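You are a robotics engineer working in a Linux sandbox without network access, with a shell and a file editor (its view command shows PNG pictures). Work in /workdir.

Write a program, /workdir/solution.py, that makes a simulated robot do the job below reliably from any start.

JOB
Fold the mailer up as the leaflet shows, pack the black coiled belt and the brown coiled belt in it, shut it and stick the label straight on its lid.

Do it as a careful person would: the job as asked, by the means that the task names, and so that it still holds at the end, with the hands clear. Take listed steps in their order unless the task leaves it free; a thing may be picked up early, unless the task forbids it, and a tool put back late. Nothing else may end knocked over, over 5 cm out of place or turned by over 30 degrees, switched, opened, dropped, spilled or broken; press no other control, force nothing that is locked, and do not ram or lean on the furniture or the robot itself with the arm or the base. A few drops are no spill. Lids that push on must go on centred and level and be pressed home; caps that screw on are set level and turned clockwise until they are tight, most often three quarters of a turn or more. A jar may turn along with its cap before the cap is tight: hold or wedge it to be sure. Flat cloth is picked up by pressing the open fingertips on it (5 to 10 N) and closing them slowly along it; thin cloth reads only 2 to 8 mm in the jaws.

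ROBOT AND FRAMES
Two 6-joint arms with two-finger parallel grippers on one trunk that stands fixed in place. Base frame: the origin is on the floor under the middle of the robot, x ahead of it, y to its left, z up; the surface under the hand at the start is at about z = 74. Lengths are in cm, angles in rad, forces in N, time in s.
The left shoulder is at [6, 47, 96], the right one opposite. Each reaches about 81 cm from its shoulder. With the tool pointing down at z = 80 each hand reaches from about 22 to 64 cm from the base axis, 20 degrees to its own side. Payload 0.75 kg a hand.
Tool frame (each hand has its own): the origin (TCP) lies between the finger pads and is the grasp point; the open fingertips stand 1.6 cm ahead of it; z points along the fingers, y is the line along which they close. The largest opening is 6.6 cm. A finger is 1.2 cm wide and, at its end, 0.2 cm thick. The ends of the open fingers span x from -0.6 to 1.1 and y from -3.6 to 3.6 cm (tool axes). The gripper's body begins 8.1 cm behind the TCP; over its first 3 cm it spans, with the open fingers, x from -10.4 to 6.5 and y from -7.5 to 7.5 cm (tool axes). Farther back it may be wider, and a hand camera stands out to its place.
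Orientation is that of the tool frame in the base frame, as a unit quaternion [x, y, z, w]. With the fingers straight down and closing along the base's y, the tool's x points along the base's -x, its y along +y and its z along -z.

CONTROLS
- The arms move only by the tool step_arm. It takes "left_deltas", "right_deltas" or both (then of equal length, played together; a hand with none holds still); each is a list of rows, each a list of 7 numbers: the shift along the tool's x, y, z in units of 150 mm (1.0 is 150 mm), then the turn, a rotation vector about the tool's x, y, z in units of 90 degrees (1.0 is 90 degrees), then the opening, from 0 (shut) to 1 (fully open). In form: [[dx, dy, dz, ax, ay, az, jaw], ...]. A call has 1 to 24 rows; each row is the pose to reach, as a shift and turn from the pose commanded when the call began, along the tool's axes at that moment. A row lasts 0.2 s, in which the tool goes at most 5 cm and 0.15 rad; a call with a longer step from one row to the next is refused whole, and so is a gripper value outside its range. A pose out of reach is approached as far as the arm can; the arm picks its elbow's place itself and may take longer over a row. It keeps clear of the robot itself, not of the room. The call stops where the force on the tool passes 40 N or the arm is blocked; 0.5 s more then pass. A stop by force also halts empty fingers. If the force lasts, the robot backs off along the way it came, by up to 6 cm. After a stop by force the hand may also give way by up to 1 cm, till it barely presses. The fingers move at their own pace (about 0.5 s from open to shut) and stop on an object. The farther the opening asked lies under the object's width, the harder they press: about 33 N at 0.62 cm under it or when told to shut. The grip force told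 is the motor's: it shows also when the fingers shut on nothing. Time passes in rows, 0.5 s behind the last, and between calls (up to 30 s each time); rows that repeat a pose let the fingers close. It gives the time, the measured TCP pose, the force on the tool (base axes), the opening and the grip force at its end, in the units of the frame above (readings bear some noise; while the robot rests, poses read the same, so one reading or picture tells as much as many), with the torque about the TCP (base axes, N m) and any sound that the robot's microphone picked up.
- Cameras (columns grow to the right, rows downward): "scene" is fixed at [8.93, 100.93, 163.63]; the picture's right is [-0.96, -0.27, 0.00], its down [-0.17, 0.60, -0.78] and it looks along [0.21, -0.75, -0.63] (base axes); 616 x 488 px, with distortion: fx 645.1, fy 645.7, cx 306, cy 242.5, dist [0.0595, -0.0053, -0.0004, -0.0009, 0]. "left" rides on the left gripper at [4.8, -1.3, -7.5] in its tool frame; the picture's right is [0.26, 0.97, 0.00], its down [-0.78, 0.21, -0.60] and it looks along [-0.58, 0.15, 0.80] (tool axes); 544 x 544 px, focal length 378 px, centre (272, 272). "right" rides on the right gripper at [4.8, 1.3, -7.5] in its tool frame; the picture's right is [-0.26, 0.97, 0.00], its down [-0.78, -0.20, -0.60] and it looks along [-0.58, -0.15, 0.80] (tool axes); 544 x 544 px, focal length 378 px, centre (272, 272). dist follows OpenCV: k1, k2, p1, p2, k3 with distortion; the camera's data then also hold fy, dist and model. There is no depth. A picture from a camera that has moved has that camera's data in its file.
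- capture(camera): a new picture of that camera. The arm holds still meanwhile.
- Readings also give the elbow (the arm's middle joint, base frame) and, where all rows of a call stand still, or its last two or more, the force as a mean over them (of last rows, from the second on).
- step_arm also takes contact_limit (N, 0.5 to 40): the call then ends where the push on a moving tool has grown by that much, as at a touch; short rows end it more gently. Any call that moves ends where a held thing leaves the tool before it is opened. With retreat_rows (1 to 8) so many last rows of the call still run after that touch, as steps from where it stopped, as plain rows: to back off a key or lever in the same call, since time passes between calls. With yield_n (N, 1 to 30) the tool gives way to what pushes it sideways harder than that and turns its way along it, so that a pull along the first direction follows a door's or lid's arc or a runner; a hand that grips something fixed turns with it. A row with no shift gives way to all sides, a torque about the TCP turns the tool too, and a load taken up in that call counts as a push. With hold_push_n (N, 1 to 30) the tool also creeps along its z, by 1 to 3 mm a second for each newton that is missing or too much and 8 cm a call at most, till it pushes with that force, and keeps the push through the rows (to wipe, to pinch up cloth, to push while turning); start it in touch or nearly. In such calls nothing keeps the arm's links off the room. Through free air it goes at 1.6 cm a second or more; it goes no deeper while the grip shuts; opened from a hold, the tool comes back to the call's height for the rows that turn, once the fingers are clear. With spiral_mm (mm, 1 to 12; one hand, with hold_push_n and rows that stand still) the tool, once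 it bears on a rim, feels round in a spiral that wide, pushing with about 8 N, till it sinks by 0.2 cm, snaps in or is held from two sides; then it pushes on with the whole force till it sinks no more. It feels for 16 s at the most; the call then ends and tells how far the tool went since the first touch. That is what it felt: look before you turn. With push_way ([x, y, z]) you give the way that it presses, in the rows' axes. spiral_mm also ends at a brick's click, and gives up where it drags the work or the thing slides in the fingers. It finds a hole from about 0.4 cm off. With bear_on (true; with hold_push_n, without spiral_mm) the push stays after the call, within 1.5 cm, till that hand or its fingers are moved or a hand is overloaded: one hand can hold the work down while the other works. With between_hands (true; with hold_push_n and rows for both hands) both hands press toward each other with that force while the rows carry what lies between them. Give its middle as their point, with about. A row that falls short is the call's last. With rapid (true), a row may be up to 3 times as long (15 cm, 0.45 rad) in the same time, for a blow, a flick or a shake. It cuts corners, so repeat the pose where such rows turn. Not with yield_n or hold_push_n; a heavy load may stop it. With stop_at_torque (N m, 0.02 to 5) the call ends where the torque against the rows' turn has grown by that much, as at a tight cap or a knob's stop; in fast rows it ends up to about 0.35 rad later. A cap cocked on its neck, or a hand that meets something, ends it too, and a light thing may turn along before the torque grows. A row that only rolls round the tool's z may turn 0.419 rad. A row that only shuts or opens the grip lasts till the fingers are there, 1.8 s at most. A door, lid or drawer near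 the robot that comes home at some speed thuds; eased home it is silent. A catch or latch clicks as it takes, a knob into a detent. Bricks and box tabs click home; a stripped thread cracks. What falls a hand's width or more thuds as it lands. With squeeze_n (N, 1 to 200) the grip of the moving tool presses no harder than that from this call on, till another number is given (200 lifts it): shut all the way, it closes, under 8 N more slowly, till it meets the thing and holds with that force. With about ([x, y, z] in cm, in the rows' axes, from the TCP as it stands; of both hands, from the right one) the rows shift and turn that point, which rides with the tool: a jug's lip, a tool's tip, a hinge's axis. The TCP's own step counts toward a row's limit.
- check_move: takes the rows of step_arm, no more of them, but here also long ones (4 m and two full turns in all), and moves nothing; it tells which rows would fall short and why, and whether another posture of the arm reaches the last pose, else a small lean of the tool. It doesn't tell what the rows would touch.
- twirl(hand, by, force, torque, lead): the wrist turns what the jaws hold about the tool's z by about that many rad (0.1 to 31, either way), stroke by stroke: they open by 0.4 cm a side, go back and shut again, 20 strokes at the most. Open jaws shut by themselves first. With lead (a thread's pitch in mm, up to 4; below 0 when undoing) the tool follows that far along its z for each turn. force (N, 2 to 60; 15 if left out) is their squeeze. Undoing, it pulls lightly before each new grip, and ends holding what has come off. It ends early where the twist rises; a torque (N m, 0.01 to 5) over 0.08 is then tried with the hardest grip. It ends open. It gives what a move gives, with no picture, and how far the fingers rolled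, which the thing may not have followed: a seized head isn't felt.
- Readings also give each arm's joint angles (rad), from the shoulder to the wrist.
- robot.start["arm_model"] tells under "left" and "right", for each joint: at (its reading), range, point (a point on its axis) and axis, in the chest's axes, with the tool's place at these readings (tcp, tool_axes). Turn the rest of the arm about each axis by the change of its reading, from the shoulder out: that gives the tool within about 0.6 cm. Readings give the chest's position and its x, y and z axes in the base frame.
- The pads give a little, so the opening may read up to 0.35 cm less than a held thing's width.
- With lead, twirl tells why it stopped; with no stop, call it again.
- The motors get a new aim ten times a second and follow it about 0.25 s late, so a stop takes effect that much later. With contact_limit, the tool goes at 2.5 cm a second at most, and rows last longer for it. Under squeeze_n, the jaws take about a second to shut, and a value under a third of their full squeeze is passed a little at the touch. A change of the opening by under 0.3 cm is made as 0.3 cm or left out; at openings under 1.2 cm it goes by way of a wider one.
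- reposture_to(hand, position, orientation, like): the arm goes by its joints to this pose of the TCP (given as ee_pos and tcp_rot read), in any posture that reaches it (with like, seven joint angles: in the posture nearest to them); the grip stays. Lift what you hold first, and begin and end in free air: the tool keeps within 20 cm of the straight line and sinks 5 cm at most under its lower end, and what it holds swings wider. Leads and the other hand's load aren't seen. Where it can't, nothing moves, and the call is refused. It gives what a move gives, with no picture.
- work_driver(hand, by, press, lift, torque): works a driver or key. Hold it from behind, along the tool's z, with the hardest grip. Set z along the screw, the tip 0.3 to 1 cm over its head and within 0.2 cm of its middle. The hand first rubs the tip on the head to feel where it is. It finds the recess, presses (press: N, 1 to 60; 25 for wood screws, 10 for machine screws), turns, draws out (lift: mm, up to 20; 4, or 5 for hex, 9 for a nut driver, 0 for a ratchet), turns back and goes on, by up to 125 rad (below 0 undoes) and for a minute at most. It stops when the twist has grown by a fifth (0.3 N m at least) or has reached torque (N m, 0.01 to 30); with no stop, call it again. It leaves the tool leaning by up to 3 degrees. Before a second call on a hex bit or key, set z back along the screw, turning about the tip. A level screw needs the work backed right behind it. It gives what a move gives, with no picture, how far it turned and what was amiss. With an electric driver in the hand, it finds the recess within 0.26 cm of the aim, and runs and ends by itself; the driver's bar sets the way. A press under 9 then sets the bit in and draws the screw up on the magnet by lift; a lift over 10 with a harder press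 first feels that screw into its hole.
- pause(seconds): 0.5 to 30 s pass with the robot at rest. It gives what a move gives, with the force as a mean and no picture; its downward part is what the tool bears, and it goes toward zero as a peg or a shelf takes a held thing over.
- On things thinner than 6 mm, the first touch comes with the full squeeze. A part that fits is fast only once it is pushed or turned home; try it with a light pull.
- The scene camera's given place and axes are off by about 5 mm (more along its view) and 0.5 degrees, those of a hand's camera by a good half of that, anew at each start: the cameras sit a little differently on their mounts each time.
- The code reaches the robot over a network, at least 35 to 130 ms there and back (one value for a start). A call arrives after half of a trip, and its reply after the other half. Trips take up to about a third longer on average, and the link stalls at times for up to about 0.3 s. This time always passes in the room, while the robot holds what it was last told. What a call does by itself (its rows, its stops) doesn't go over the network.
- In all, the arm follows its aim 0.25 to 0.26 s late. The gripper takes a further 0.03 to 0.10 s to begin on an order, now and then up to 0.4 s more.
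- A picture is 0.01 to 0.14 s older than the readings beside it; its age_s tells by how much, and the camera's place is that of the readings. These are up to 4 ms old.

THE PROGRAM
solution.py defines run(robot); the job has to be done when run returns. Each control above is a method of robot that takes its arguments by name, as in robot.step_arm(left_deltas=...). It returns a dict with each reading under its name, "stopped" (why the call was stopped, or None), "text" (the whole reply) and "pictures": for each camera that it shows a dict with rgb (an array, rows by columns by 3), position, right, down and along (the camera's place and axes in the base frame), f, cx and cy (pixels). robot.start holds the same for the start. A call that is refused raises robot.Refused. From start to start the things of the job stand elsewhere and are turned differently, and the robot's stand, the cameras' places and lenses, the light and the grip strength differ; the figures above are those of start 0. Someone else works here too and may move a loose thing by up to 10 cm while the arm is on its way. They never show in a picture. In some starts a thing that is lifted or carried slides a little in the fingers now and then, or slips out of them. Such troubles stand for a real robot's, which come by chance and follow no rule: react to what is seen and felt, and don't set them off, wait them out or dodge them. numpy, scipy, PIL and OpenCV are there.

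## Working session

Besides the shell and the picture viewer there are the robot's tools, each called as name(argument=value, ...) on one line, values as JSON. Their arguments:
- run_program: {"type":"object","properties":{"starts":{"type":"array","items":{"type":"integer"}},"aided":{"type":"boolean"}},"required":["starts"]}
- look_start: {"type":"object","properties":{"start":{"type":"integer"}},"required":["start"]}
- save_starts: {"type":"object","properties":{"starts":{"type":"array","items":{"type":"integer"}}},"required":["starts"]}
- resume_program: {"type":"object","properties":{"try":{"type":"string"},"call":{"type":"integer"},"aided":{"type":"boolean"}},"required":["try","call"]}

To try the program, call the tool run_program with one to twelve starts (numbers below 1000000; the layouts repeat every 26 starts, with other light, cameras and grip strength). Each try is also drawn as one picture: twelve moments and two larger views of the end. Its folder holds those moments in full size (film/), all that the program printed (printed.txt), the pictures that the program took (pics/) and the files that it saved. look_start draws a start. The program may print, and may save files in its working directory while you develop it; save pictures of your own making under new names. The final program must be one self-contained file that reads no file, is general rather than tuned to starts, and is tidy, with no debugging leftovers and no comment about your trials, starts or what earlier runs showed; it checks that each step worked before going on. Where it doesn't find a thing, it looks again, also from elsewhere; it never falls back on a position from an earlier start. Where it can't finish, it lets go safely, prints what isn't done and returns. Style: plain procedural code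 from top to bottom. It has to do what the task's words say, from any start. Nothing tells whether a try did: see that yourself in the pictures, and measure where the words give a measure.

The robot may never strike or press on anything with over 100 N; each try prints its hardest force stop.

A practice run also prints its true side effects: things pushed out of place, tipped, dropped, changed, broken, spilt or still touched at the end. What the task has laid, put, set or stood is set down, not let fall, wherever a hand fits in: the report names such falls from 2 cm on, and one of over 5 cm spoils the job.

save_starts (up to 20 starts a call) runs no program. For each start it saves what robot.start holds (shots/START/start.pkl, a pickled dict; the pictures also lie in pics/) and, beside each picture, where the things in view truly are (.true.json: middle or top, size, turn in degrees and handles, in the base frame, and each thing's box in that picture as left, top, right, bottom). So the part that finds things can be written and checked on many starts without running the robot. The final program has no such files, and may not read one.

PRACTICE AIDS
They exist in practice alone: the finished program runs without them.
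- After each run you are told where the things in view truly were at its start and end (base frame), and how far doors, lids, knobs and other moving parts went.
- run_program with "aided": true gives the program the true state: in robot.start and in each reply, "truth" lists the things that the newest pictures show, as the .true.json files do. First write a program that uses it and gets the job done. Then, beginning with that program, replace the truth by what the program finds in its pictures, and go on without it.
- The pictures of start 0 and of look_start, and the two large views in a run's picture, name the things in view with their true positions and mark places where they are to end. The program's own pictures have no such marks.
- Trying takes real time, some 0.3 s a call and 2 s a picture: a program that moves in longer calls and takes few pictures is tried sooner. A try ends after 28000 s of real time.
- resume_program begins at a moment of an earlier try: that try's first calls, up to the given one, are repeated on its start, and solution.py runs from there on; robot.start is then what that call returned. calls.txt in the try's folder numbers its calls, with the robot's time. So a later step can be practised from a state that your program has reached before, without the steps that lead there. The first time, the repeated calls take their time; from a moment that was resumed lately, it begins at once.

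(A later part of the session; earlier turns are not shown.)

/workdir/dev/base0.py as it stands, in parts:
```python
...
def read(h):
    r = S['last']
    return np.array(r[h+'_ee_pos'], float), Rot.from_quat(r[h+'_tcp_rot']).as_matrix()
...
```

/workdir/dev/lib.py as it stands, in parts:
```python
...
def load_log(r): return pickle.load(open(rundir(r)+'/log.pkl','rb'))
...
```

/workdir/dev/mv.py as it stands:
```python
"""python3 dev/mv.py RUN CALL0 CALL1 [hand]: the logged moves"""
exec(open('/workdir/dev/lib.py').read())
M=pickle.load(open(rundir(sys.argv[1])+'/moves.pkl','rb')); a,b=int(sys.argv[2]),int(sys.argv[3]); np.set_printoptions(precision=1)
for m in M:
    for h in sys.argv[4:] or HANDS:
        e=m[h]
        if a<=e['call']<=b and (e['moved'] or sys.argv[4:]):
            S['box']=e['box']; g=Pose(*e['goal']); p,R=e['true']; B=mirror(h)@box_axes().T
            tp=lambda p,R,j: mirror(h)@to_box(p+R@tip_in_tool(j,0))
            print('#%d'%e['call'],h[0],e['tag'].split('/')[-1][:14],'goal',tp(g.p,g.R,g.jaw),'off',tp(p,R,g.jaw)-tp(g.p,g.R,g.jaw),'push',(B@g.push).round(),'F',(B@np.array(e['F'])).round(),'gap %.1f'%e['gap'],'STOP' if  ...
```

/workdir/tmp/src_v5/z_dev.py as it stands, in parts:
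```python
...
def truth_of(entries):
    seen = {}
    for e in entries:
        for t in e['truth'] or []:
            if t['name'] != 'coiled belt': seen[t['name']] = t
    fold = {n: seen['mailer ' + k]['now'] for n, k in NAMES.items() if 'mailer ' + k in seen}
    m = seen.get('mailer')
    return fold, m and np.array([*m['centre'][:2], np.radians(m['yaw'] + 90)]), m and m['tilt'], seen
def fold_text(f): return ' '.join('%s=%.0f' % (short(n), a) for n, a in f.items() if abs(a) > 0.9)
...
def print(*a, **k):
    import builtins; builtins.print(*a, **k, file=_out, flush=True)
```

View /workdir/tmp/s.png

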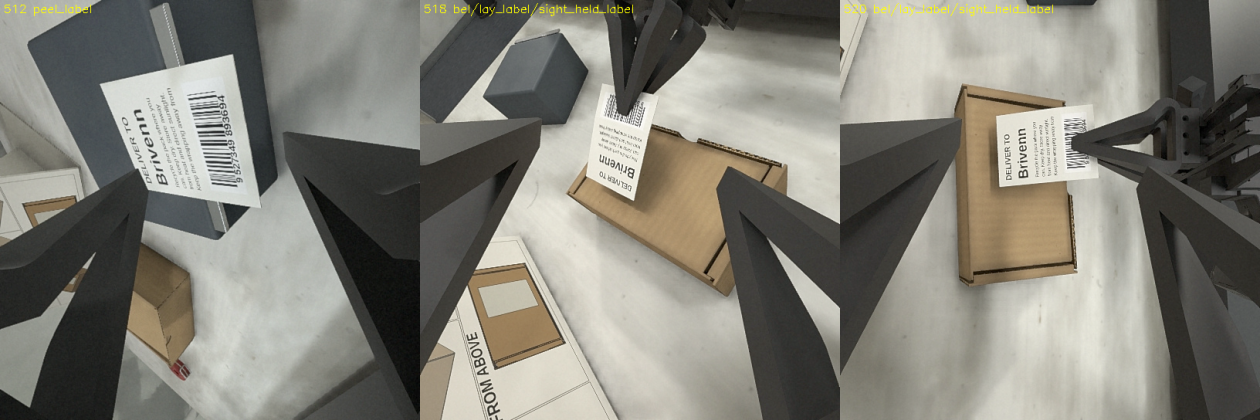

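```bash
cd /workdir; for s in 215 218 220 221 222 223 224 225 226 227; do echo == $s; grep -E "Trying|\*\*|tilt|Giving|Backing|Looking|BOXERR|AGREE" runs/087_start$s/out.txt | grep -v click | grep -v "stick the label" | cut -c1-150 | head -12; grep "    label \[" runs/087_start$s/out.txt | tail -1; done; grep -E "Trying" runs/087_start210/out.txt | grep -v label
```

```text
== 215
  ** raise_back_wall/drag t=141 left hand out of reach, approach : row 1 (row 1: the arm would meet the robot's body; short by 0.5 cm and
  ** raise_back_wall/drag t=143 left hand out of reach, approach : row 1 (row 1: the arm would meet the robot's body; short by 0.6 cm and
  ** raise_back_wall/drag t=144 left hand out of reach, approach : row 1 (row 1: the arm would meet the robot's body; short by 0.6 cm and
  ** anchor anchor/reposture_to
  ** pick_up_back_wall/pry t=254 stopped in row 6 (left hand) : the force on the tool passed its limit at 40 N (the readings are from 
Trying to raise the back wall: stopped in row 6 (left hand): the force on the tool passed its limit at 40 N (the readings are from after the stop); th
fold_mailer/build_side t=798 #316 |   AGREE 0.25
fold_mailer/build_side t=996 #389 |   AGREE 0.25
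fold_mailer/fold_lid_flaps t=1070 #412 | rw=100  AGREE 0.25
fold_lid_flaps/take_over t=1095 #421 |   AGREE 0.21
fold_mailer/fold_lid_flaps t=1137 #433 | lw=100  AGREE 0.24
lay_label/sight_held_label t=1407 #540 | tuck=62 lw=88  AGREE 0.22 ERR:tuck=62/88 ERR:lw=88/99
    label [-0.06 -2.75  6.  ] 0 3 [79.8, 80.2]
== 218
pack_belts/make_room_to_finish t=1129 #424 |   AGREE 0.24
lay_label/sight_held_label t=1393 #527 | tuck=61 lw=88  AGREE 0.23 ERR:tuck=61/88
    label [-0.49 -2.35  6.  ] 0 3 [79.8, 80.2]
== 220
get_ready t=96 #49 | front=94 lfe=10  AGREE 0.24 ERR:front=94/-0
fold_mailer/build_side t=857 #324 | rbe=92  AGREE 0.24
fold_mailer/build_side t=956 #364 |   AGREE 0.24
fold_mailer/fold_lid_flaps t=998 #376 |   AGREE 0.25
Trying to pack the brown belt: missed the brown belt
Trying to pack the brown belt: the brown belt has moved
lay_label/sight_held_label t=1508 #565 | tuck=64 lw=88  AGREE 0.24 ERR:tuck=64/88 ERR:lw=88/97
    label [-0.08 -2.35  6.  ] 1 3 [79.8, 80.2]
== 221
  ** build_side/roll_side_wall t=856 stopped in row 6 (right hand) : the held thing left the tool; the commanded pose is now the measured o
fold_mailer/fold_lid_flaps t=906 #342 |   AGREE 0.24
lay_label/sight_held_label t=1333 #495 | front=93  AGREE 0.23
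    label [-0.19 -2.33  6.  ] 1 3 [79.8, 80.2]
== 222
  ** move_belt/pick_up_belt t=119 stopped in row 4 (left hand) : the held thing left the tool; the commanded pose is now the measured o
Trying to put the brown belt aside: a belt has slipped from the fingers
fold_mailer/raise_back_wall t=343 #142 moved [-0.7 -0.8 -6.2] | lbe=23  AGREE 0.24 tilt 1
fold_mailer/build_side t=1135 #427 |   AGREE 0.24
fold_mailer/fold_lid_flaps t=1210 #450 |   AGREE 0.25
    label [-0.56 -2.89  6.  ] 0 3 [79.8, 80.2]
== 223
fold_mailer/build_side t=896 #346 |   AGREE 0.25
Trying to lock the right wall: roll side wall did not work
fold_mailer/recover t=1065 #410 | lw=1  AGREE 0.25
  ** build_side/roll_side_wall t=1132 stopped in row 6 (right hand) : the held thing left the tool; the commanded pose is now the measured o
fold_mailer/build_side t=1150 #441 |   AGREE 0.25
fold_mailer/fold_lid_flaps t=1178 #450 |   AGREE 0.22 BOXERR [-0.2  0.5  0.3] tilt 2
fold_mailer/fold_lid_flaps t=1221 #462 | rw=-5  AGREE 0.22 BOXERR [-0.2  0.5  0.4] tilt 1
fold_mailer/fold_lid_flaps t=1258 #473 | rw=101  BOXERR [-0.2  0.6  0.1] tilt 1
    label [-14.92 -29.14   7.5 ] 3 0 [81.4, 81.5]
== 224
fold_mailer/build_side t=876 #338 |   AGREE 0.24
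fold_mailer/fold_lid_flaps t=918 #350 |   AGREE 0.23
  ** lower_into_mailer/travel t=1118 stopped in row 1 (left hand) : the held thing left the tool; the commanded pose is now the measured o
Trying to pack the brown belt: a belt has slipped from the fingers
Trying to pack the brown belt: missed the brown belt
Trying to pack the brown belt: the brown belt has moved
    label [-0.29 -2.63  6.  ] 1 3 [79.8, 80.2]
== 225
fold_mailer/build_side t=775 #297 | rbe=94  AGREE 0.25
fold_mailer/build_side t=901 #346 |   AGREE 0.24 BOXERR [ 0.3  0.6 -0.1] ERR:rt=90/80 ERR:ri=90/99
fold_mailer/fold_lid_flaps t=937 #357 |   AGREE 0.25 BOXERR [ 0.3  0.5 -0.5] ERR:rt=90/80 ERR:ri=90/99
fold_mailer/fold_lid_flaps t=955 #363 |   AGREE 0.25 BOXERR [0.2 0.4 0.1] ERR:rt=90/80 ERR:ri=90/99
fold_mailer/fold_lid_flaps t=992 #374 |   BOXERR [ 0.3  0.6 -0.9] ERR:rt=90/80 ERR:ri=90/99
lay_label/sight_held_label t=1334 #503 | tuck=63  AGREE 0.24 ERR:tuck=63/88 ERR:lw=88/100
    label [-0.01 -2.6   6.  ] -1 3 [79.8, 80.2]
== 226
  ** drag/hold t=154 right hand out of reach, approac : row 4 (row 4: the arm would meet the robot's body; short by 0.4 cm and
  ** anchor anchor/reposture_to
  ** raise_back_wall/pick_up_back_wall t=226 stopped in row 4 (right hand) : the force on the tool passed its limit at 44 N (the readings are from 
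fold_mailer/raise_back_wall t=263 #119 moved [-0.1 -1.2 -2.6] | back=69 lid=6  AGREE 0.18 tilt 3
lay_label/sight_held_label t=1342 #505 | tuck=65 lw=88  AGREE 0.23 ERR:tuck=65/88 ERR:lw=88/99
    label [-0.   -1.92  6.  ] 2 3 [79.8, 80.2]
== 227
fold_mailer/fold_lid_flaps t=980 #372 |   AGREE 0.24
fold_mailer/fold_lid_flaps t=1016 #383 |   AGREE 0.25
lay_label/sight_held_label t=1372 #513 | lw=88  AGREE 0.22 ERR:lw=88/100
    label [ 0.02 -2.75  6.  ] 1 3 [79.8, 80.2]
```

```bash
cd /workdir; head -22 runs/087_start215/out.txt | cut -c1-140; python3 dev/mv.py 087_start215 100 112 | cut -c1-150; echo; sed -n 3,12p runs/087_start226/out.txt | cut -c1-140; python3 dev/mv.py 087_start226 103 112 | cut -c1-150; grep -n "def limits" -A14 src/e_track.py
```

```text
    calibrate/calibrate calibrated 0.46
    parking_place/handy handy 0.0
    parking_place/handy handy 0.0
get_ready t=100 #49 |  
  >> pick_up_back_wall ('left',) [34.2 -0.9  9.5] 0.04
    raise_back_wall/drag drag ([-3, 18], np.float64(0.1)) ([-3, 18], np.float64(0.1))
  ** raise_back_wall/drag t=141 left hand out of reach, approach : row 1 (row 1: the arm would meet the robot's body; short by 0.5 cm and
  ** raise_back_wall/drag t=143 left hand out of reach, approach : row 1 (row 1: the arm would meet the robot's body; short by 0.6 cm and
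  ** raise_back_wall/drag t=144 left hand out of reach, approach : row 1 (row 1: the arm would meet the robot's body; short by 0.6 cm and
    raise_back_wall/drag lags [-1.5  -1.12  0.08] [0.03 0.47 0.02] [ -7.99 -10.53 -16.49] [  3.98  -3.45 -19.55]
  ** anchor anchor/reposture_to
fold_mailer/raise_back_wall t=172 #78 moved [ 0.5  1.6 -3.8] |  
  >> pick_up_back_wall ('left',) [32.7  2.7  5.7] 0.0
    raise_back_wall/drag drag ([-3, 18], np.float64(0.1)) ([-3, 18], np.float64(0.1))
    raise_back_wall/drag lags [ 0.08 -0.22  0.01] [-0.38  0.19 -0.03] [ -4.32   4.1  -20.98] [ -7.19   5.38 -16.83]
fold_mailer/raise_back_wall t=234 #103 |  
  ** pick_up_back_wall/pry t=254 stopped in row 6 (left hand) : the force on the tool passed its limit at 40 N (the readings are from 
Trying to raise the back wall: stopped in row 6 (left hand): the force on the tool passed its limit at 40 N (the readings are from after the
fold_mailer/recover t=273 #121 |  
fold_mailer/recover t=287 #126 |  
    pick_up_back_wall/pry pry -0.41 45.0 -0.08
  >> crease_back_wall ('left',) [43.9  6.7 -6.2] 0.15
#101 l travel goal [-4.5 15.  18.9] off [-0.1  0.3 -0.6] push [0. 0. 0.] F [ 0. -1.  2.] gap 6.6 
#102 l travel goal [-1.9 18.1 18. ] off [-0.2  0.2 -0.6] push [0. 0. 0.] F [ 5. -3. -2.] gap 6.6 
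#104 r travel goal [7.6 3.  3.5] off [-0.  -0.1  0.3] push [0. 0. 0.] F [-6.  4.  2.] gap 0.0 
#105 r travel goal [7.6 3.  3.5] off [-0.  -0.1  0.3] push [0. 0. 0.] F [-7.  4.  1.] gap 0.0 
#106 r touch_down goal [7.6 3.  1.7] off [ 0.  -0.2  0.5] push [0. 0. 0.] F [-5.  4.  4.] gap 0.0 
#107 r touch_down goal [ 7.6  3.  -0.3] off [ 0.1 -0.3  0.9] push [0. 0. 0.] F [-6.  5.  7.] gap 0.0 
#108 r hold goal [7.6 3.  0.6] off [ 0.1 -0.2 -0. ] push [  0.   0. -28.] F [ 8. -7. 25.] gap 0.0 
#109 l travel goal [ 7.6 11.6  3.4] off [-0.2  0.1 -0.7] push [0. 0. 0.] F [-4.  5.  1.] gap 4.5 
#110 l touch_down goal [ 7.6 11.6  1.6] off [-0.4  0.3 -0.7] push [0. 0. 0.] F [ 0. -1.  2.] gap 4.5 
#111 l touch_down goal [ 7.6 11.6  0.8] off [-0.5  0.4 -0.5] push [0. 0. 0.] F [-1.  1.  8.] gap 4.5 
#112 l pry goal [ 7.3 11.6  0.4] off [0. 0. 0.] push [0. 0. 0.] F [ 2. -1.  4.] gap 4.8 STOP
#112 r pry goal [7.6 2.7 0.6] off [0. 0. 0.] push [0. 0. 0.] F [ 2. -2.  3.] gap 0.0 STOP

    parking_place/handy handy 0.0
get_ready t=122 #61 |  
  >> pick_up_back_wall ('left',) [30.6  6.4  0.6] 0.0
    raise_back_wall/drag drag ([-3, 18], np.float64(0.1)) ([3, 18], np.float64(0.1))
  ** drag/hold t=154 right hand out of reach, approac : row 4 (row 4: the arm would meet the robot's body; short by 0.4 cm and
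    raise_back_wall/drag lags [ 0.06 -0.56 -0.06] [-0.14 -0.02  0.02] [ -5.74  -1.26 -20.8 ] [  2.79   1.94 -13.43]
  ** anchor anchor/reposture_to
fold_mailer/raise_back_wall t=186 #86 moved [ 0.2  0.1 -2.5] |  
    pick_up_back_wall/pry pry -0.08 45.0 0.12
  ** raise_back_wall/pick_up_back_wall t=226 stopped in row 4 (right hand) : the force on the tool passed its limit at 44 N (the readings ar
#103 l touch_down goal [ 7.4 11.2  1.9] off [ 0.2 -0.   0.3] push [0. 0. 0.] F [-5.  3.  6.] gap 6.4 
#104 l scoop goal [7.4 6.7 3.3] off [ 0.2  0.4 -0.1] push [0. 0. 0.] F [ 1.  2. -5.] gap 6.4 
#105 l pick_up_back_w goal [7.7 9.6 2.2] off [0. 0. 0.] push [0. 0. 0.] F [-2.  2.  2.] gap 0.2 STOP
#106 r pick_up_back_w goal [7.6 3.  0.7] off [-0.1  0.2 -0. ] push [  0.   0. -22.] F [ 4. -3. 24.] gap 0.0 
#107 l pick_up_back_w goal [7.4 9.4 1.4] off [0.3 0.2 0.8] push [0. 0. 0.] F [ 1.  5. 10.] gap 0.2 
#108 r lift_off goal [7.6 3.  3.7] off [-0.1 -0.   0.1] push [0. 0. 0.] F [ 6. -8. -4.] gap 0.0 
#109 r travel goal [-2.6 42.6 25.3] off [-0.   0.  -0.3] push [0. 0. 0.] F [ 1. -1. -3.] gap 6.6 
#110 r travel goal [-2.6 42.6 25.3] off [-0.1  0.1 -0.3] push [0. 0. 0.] F [ 1. -1. -2.] gap 6.6 
#111 l pick_up_back_w goal [ 5.3 10.   2.4] off [ 0.1 -0.4  0.6] push [0. 0. 0.] F [ 3. -1. -1.] gap 0.2 
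#112 r travel goal [-2.6 42.6 25.3] off [-0.   0.1 -0.2] push [0. 0. 0.] F [ 1. -0. -2.] gap 6.6 
17:def limits(name):
18-    """The angles that a crease can have; a locked side holds its ears and the long walls, a low lid its wings."""
19-    first, last = name.split()[0], name.split()[-1]
20-    if last == 'wing' and S['fold']['lid'] > 60:
21-        return 88, 100
22-    if first in S['locked'] and last != 'wing':
23-        return 89.5, 90
24-    return (84, 93) if S['locked'] and name in ('front', 'back') else LIMITS[last]
25-
26-
27-def blank_chart():
28-    """For each square mm of the flat blank, the number of the panel that it belongs to."""
29-    chart = np.full((600, 600), -1, np.int32)
30-    for k, corners in enumerate(CORNERS):
31-        cv2.fillPoly(chart, [np.int32(10 * corners[:, 1::-1] + 300.5)], k)
```

```bash
cd /workdir; sed -n 4,14p runs/087_start220/out.txt | cut -c1-140; grep -n -B6 -A8 "missed" runs/087_start220/out.txt | cut -c1-140; grep -n -B4 -A10 "slipped" runs/087_start224/out.txt | cut -c1-140; sed -n 52,74p runs/087_start223/out.txt | cut -c1-140; sed -n 1,16p src/e_track.py
```

```text
get_ready t=96 #49 | front=94 lfe=10  AGREE 0.24 ERR:front=94/-0
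  >> pick_up_back_wall ('left',) [29.4  5.  -5. ] 0.2
    raise_back_wall/drag drag ([3, 18], np.float64(0.1)) ([3, 18], np.float64(0.1))
    raise_back_wall/drag lags [0.21 0.39 0.01] [-0.05  0.16  0.  ] [  4.39   2.34 -16.6 ] [  2.36   3.11 -13.  ]
fold_mailer/raise_back_wall t=153 #70 moved [-0.3 -0.6  0.7] | front=0 lfe=4 
    pick_up_back_wall/pry pry -0.35 45.0 0.12
    scoop/touch_down touch 0.13 0.6 -0.15
  >> crease_back_wall ('left',) [41.1  1.3 -8.3] 0.16
fold_mailer/raise_back_wall t=228 #100 moved [-0.7 -0.5 -4.2] | lfe=0 lbe=30 
fold_mailer/raise_back_wall t=256 #108 |  
    pry_front_wall/pry pry -0.19 66.0 0.04
54-pack_belts/make_room_to_finish t=1136 #419 |  
55-    pack_belt/handy handy 0.0
56-pack_belt/look_inside t=1180 #437 |  
57-    look_inside/belts_inside shares {'black': np.float64(1.0), 'brown': np.float64(0.31)}
58-    pack_belt/look_inside inside {'black': np.float64(3.25)}
59-    pack_belt/handy handy 0.0
60:Trying to pack the brown belt: missed the brown belt
61-pack_belts/recover t=1224 #455 |  
62-pack_belts/recover t=1239 #460 |  
63-pack_belt/look_inside t=1253 #465 |  
64-    look_inside/belts_inside shares {'black': np.float64(1.0), 'brown': np.float64(0.23)}
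65-    pack_belt/look_inside inside {'black': np.float64(3.25)}
66-    pack_belt/handy handy 0.0
67-Trying to pack the brown belt: the brown belt has moved
68-pack_belts/recover t=1286 #478 |  
52-    look_inside/belts_inside shares {'black': np.float64(1.0), 'brown': np.float64(0.02)}
53-    pack_belt/look_inside inside {'black': np.float64(3.0)}
54-    pack_belt/handy handy 0.0
55-  ** lower_into_mailer/travel t=1118 stopped in row 1 (left hand) : the held thing left the tool; the commanded pose is now the measured 
56:Trying to pack the brown belt: a belt has slipped from the fingers
57-pack_belts/recover t=1156 #435 |  
58-pack_belts/recover t=1170 #440 |  
59-pack_belt/look_inside t=1183 #445 |  
60-    look_inside/belts_inside shares {'black': np.float64(1.0), 'brown': np.float64(0.0)}
61-    pack_belt/look_inside inside {'black': np.float64(3.0)}
62-    pack_belt/handy handy 0.0
63-Trying to pack the brown belt: missed the brown belt
64-pack_belts/recover t=1224 #463 |  
65-pack_belts/recover t=1239 #468 |  
66-pack_belt/look_inside t=1252 #473 |  
    scoop/touch_down touch 0.34 0.6 -0.38
fold_mailer/build_side t=960 #372 moved [0.1 0.5 0.9] | rbe=91 
  >> roll_side_wall ('right',) [37.8  9.4  8.5] 0.0
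fold_mailer/build_side t=985 #380 |  
    build_side/roll_side_wall closed [-1.02  4.91  5.12]
    roll_side_wall/latch_side_wall squeezed 1.76 [-0.82  8.32  2.76]
    roll_side_wall/latch_side_wall squeezed 1.58 [-0.64  8.34  2.54]
    roll_side_wall/latch_side_wall squeezed 1.47 [-0.57  8.33  2.53]
fold_mailer/build_side t=1020 #394 | ro=53 rt=53 ri=53 
Trying to lock the right wall: roll side wall did not work
fold_mailer/recover t=1051 #405 |  
fold_mailer/recover t=1065 #410 | lw=1  AGREE 0.25
build_side/take_over t=1094 #420 |  
  >> roll_side_wall ('right',) [ 42.9   7.7 -25.1] 2.05
fold_mailer/build_side t=1116 #427 moved [-0.5  0.2 -0.7] |  
  >> roll_side_wall ('right',) stay 1.93
    build_side/roll_side_wall closed [-1.12  5.03  4.92]
  ** build_side/roll_side_wall t=1132 stopped in row 6 (right hand) : the held thing left the tool; the commanded pose is now the measured o
    roll_side_wall/latch_side_wall squeezed 0.84 [-0.99  8.51  2.36]
  ** roll_side_wall/latch_side_wall t=1140 heard : click
    roll_side_wall/latch_side_wall drawn 0.92 [-0.97  8.55  1.82]
fold_mailer/build_side t=1150 #441 |   AGREE 0.25
  >> fold_tuck_flap ('right',) [42.2  8.1  6.7] 0.0
# ---------------------------------------------------------------- following the mailer
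# A state is a row of numbers: the mailer's place, its creases' angles, and a small shift of each picture.

TRUNK_EDGE = np.array([17.8, 0, 87.5])
CREASES = list(PANELS)[1:]
ANGLES = slice(3, 3 + len(CREASES))
CORNERS = [np.array([(x, y, CARD / 2) for x, y in panel[3]]) for panel in PANELS.values()]
MIDDLES = np.array([corners.mean(0) for corners in CORNERS])
LIMITS = {'front': (0, 120), 'back': (0, 120), 'lid': (-25, 93), 'tuck': (-10, 125), 'ear': (-55, 125),
          'wing': (-15, 130), 'outer': (0, 93), 'top': (0, 100), 'inner': (0, 110)}
SIDE_SHAPES = np.array([(0, top, inner) for top in (0, 15, 30, 45) for inner in (0, 12, 25)] + [(90, 90, 90)]
                       + [(outer, top, inner) for outer in range(15, 70, 9) for top in range(15, 61, 15)
                          for inner in (12, 35, 60)])
LID_SHAPES = np.array([(lid, tuck) for lid in range(0, 91, 6) for tuck in (0, 25, 50, 68, 88)])
```

```bash
cd /workdir; sed -n 40,52p runs/087_start223/out.txt | cut -c1-140; python3 - <<'EOF'
exec(open('/workdir/dev/lib.py').read())
import builtins
L=load_log('087_start223')
for e in L:
    if 330<e['call']<445 and e.get('group')==e['call']:
        f=truth_of([x for x in L if x.get('group')==e['call']])[0]; builtins.print(e['call'],e['tag'][-18:],fold_text({k:v for k,v in f.items() if 'left' not in k}))
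for r,a,b in (('087_start220',437,480),('087_start224',418,495)):
    L=load_log(r)
    for e in L:
        if a<e['call']<b:
            builtins.print(r,e['call'],e['tag'][-24:],e.get('belt'),[(t['centre'],t['yaw'],t['tilt']) for t in e['truth'] if t['name']=='coiled belt'])
EOF
python3 dev/mv.py 087_start223 381 390 right | cut -c1-150
```

```text
  ** roll_side_wall/latch_side_wall t=742 heard : click
    roll_side_wall/latch_side_wall drawn 0.9 [-1.16  8.63  1.52]
fold_mailer/build_side t=756 #301 |  
build_side/take_over t=787 #312 |  
  >> fold_ears ('right',) [34.8 15.6  7.4] 0.29
fold_mailer/build_side t=816 #321 |  
fold_mailer/build_side t=870 #338 | rbe=96 
  >> press_side_wall ('right',) [33.7 13.7 -4.8] 1.03
fold_mailer/build_side t=896 #346 |   AGREE 0.25
  >> press_side_wall ('right',) stay 1.39
    pry/touch_down touch 0.1 0.6 -0.3
    lift_side_wall/pry pry -0.02 50.0 0.13
    scoop/touch_down touch 0.34 0.6 -0.38
338 _mailer/build_side front=89 back=88 rfe=83 rw=-2
346 _mailer/build_side front=89 back=89 rfe=83 rw=-1
372 _mailer/build_side front=89 back=89 rfe=85 rw=-1 ri=20
380 _mailer/build_side front=88 back=89 rfe=84 rw=-1 ri=20
394 _mailer/build_side front=88 back=89 rfe=84 rw=-1 rt=54
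405 old_mailer/recover front=88 back=89 rfe=84 rbe=89 rw=-1 ro=50 rt=54 ri=50
410 old_mailer/recover front=88 back=89 rw=-1
420 ild_side/take_over front=88 back=89 rfe=84 rw=-1 ri=49
427 _mailer/build_side front=86 back=90 rfe=83 rw=-1 ri=49
441 _mailer/build_side front=86 back=90 rfe=89 rw=-1 ri=98
087_start220 440 /pick_up_belt/sight_belt [59. 30.] [([41.4, 12.1, 75.2], -160.0, 0), ([58.8, 30.0, 74.9], -67.0, 0), ([38.4, 30.8, 74.9], -130.0, 0)]
087_start220 442 s/pack_belt/pick_up_belt [59.48 29.95] [([41.4, 12.1, 75.2], -160.0, 0), ([58.8, 30.0, 74.9], -67.0, 0), ([38.4, 30.8, 74.9], -130.0, 0)]
087_start220 452 pack_belts/recover None [([41.4, 12.1, 75.2], -160.0, 0), ([54.5, 26.2, 74.9], -60.0, 0)]
087_start220 455 pack_belts/recover None [([41.4, 12.1, 75.2], -160.0, 0), ([54.5, 26.2, 74.9], -60.0, 0)]
087_start220 458 pack_belts/recover None [([41.4, 12.1, 75.2], -160.0, 0), ([54.5, 26.2, 74.9], -60.0, 0)]
087_start220 460 pack_belts/recover None [([41.4, 12.1, 75.2], -160.0, 0), ([54.5, 26.2, 74.9], -60.0, 0), ([38.4, 30.8, 74.9], -130.0, 0)]
087_start220 463 ts/pack_belt/look_inside None [([41.4, 12.1, 75.2], -160.0, 0), ([54.5, 26.2, 74.9], -60.0, 0)]
087_start220 465 ts/pack_belt/look_inside None [([41.4, 12.1, 75.2], -160.0, 0), ([54.5, 26.2, 74.9], -60.0, 0), ([38.4, 30.8, 74.9], -130.0, 0)]
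087_start220 468 /pick_up_belt/sight_belt [55.5 26.5] [([41.4, 12.1, 75.2], -160.0, 0), ([54.5, 26.2, 74.9], -60.0, 0), ([38.4, 30.8, 74.9], -130.0, 0)]
087_start220 475 pack_belts/recover None [([41.4, 12.1, 75.2], -160.0, 0), ([54.5, 26.2, 74.9], -60.0, 0)]
087_start220 478 pack_belts/recover None [([41.4, 12.1, 75.2], -160.0, 0), ([54.5, 26.2, 74.9], -60.0, 0)]
087_start224 432 pack_belts/recover None [([41.9, 11.0, 75.2], -165.0, 0), ([37.5, 41.8, 74.9], 135.0, 0)]
087_start224 435 pack_belts/recover None [([41.9, 11.0, 75.2], -165.0, 0), ([37.5, 41.8, 74.9], 135.0, 0)]
087_start224 438 pack_belts/recover None [([41.9, 11.0, 75.2], -165.0, 0), ([37.5, 41.8, 74.9], 135.0, 0)]
087_start224 440 pack_belts/recover None [([41.9, 11.0, 75.2], -165.0, 0), ([37.5, 41.8, 74.9], 135.0, 0), ([43.4, 30.8, 74.9], -130.0, 0)]
087_start224 443 ts/pack_belt/look_inside None [([41.9, 11.0, 75.2], -165.0, 0), ([37.5, 41.8, 74.9], 135.0, 0)]
087_start224 445 ts/pack_belt/look_inside None [([41.9, 11.0, 75.2], -165.0, 0), ([37.5, 41.8, 74.9], 135.0, 0), ([43.4, 30.8, 74.9], -130.0, 0)]
087_start224 448 /pick_up_belt/sight_belt [37.5 42. ] [([41.9, 11.0, 75.2], -165.0, 0), ([37.5, 41.8, 74.9], 135.0, 0), ([43.4, 30.8, 74.9], -130.0, 0)]
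087_start224 450 s/pack_belt/pick_up_belt [37.4  41.77] [([41.9, 11.0, 75.2], -165.0, 0), ([37.5, 41.8, 74.9], 135.0, 0), ([43.4, 30.8, 74.9], -130.0, 0)]
087_start224 460 pack_belts/recover None [([41.9, 11.0, 75.2], -165.0, 0), ([30.7, 40.1, 74.9], 133.0, 0)]
087_start224 463 pack_belts/recover None [([41.9, 11.0, 75.2], -165.0, 0), ([30.7, 40.1, 74.9], 133.0, 0)]
087_start224 466 pack_belts/recover None [([41.9, 11.0, 75.2], -165.0, 0), ([30.7, 40.1, 74.9], 133.0, 0)]
087_start224 468 pack_belts/recover None [([41.9, 11.0, 75.2], -165.0, 0), ([30.7, 40.1, 74.9], 133.0, 0), ([43.4, 30.8, 74.9], -130.0, 0)]
087_start224 471 ts/pack_belt/look_inside None [([41.9, 11.0, 75.2], -165.0, 0), ([30.7, 40.1, 74.9], 133.0, 0)]
087_start224 473 ts/pack_belt/look_inside None [([41.9, 11.0, 75.2], -165.0, 0), ([30.7, 40.1, 74.9], 133.0, 0), ([43.4, 30.8, 74.9], -130.0, 0)]
087_start224 476 /pick_up_belt/sight_belt [30.5 40. ] [([41.9, 11.0, 75.2], -165.0, 0), ([30.7, 40.1, 74.9], 133.0, 0), ([43.4, 30.8, 74.9], -130.0, 0)]
087_start224 483 pack_belts/recover None [([41.9, 11.0, 75.2], -165.0, 0), ([30.7, 40.1, 74.9], 133.0, 0)]
087_start224 486 pack_belts/recover None [([41.9, 11.0, 75.2], -165.0, 0), ([30.7, 40.1, 74.9], 133.0, 0)]
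087_start224 489 pack_belts/recover None [([41.9, 11.0, 75.2], -165.0, 0), ([30.7, 40.1, 74.9], 133.0, 0)]
087_start224 491 pack_belts/recover None [([41.9, 11.0, 75.2], -165.0, 0), ([30.7, 40.1, 74.9], 133.0, 0), ([43.4, 30.8, 74.9], -130.0, 0)]
087_start224 494 ts/pack_belt/look_inside None [([41.9, 11.0, 75.2], -165.0, 0), ([30.7, 40.1, 74.9], 133.0, 0)]
#381 r travel goal [-1.1 16.5  9.3] off [-0.1 -0.1  0.3] push [0. 0. 0.] F [ 1. -1.  2.] gap 3.3 
#382 r travel goal [-1.  15.8  6.8] off [ 0.  -0.   0.3] push [0. 0. 0.] F [ 2. -2.  2.] gap 2.1 
#383 r roll_side_wall goal [-1.   8.3  5. ] off [-0.1  0.1  0. ] push [ 0.  0. -3.] F [-0.  1.  2.] gap 6.6 
#384 r roll_side_wall goal [-1.   7.1  5. ] off [-0.  -0.1  0.1] push [ 0.  0. -3.] F [-7.  9.  2.] gap 4.2 
#385 r roll_side_wall goal [-1.   8.   2.5] off [ 0.2 -0.   0.3] push [ 0.  0. -3.] F [ 7. -9. -1.] gap 2.5 
#386 r latch_side_wal goal [-1.   8.5  2.5] off [ 0.2 -0.2  0.3] push [0. 0. 0.] F [  9. -10.  -5.] gap 1.8 
#387 r latch_side_wal goal [-1.   8.5  2. ] off [ 0.4 -0.1  0.5] push [0. 0. 0.] F [ 7. -8. -2.] gap 1.6 
#388 r latch_side_wal goal [-1.   8.5  1.6] off [ 0.4 -0.2  0.9] push [0. 0. 0.] F [ 4. -4.  1.] gap 1.5 
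#389 r let_go goal [-2.   8.5  8.5] off [ 0.  -0.1  0.1] push [0. 0. 0.] F [ 1. -1. -3.] gap 2.7 
#390 r travel goal [-7.9  6.1 22.6] off [-0.1 -0.1 -0. ] push [0. 0. 0.] F [  3. -11.   0.] gap 6.6 
```

```bash
cd /workdir; ls; wc -l src/*.py; cat build.sh; cat dev/full.py; ls runs | tail -5
```

```text
build.sh
dev
pics
runs
shots
solution.py
src
start0
tmp
   366 src/a_core.py
   226 src/b_vision.py
   238 src/c_setup.py
   219 src/d_room.py
   246 src/e_track.py
   264 src/f_hold.py
   302 src/g_fold.py
   198 src/h_pack.py
   190 src/i_shut.py
   131 src/y_main.py
   129 src/z_dev.py
  2509 total
#!/bin/bash
cd /workdir; cat src/[a-y]_*.py src/z_dev.py $1 > solution.py; python3 -c "import ast;ast.parse(open('/workdir/solution.py').read())"
_run = run
def run(robot):
    try: _run(robot)
    except Trouble as e: print('TROUBLE', e)
    finally: dump()
087_start227
087_start233
088_start22
089_start210
090_start210
```

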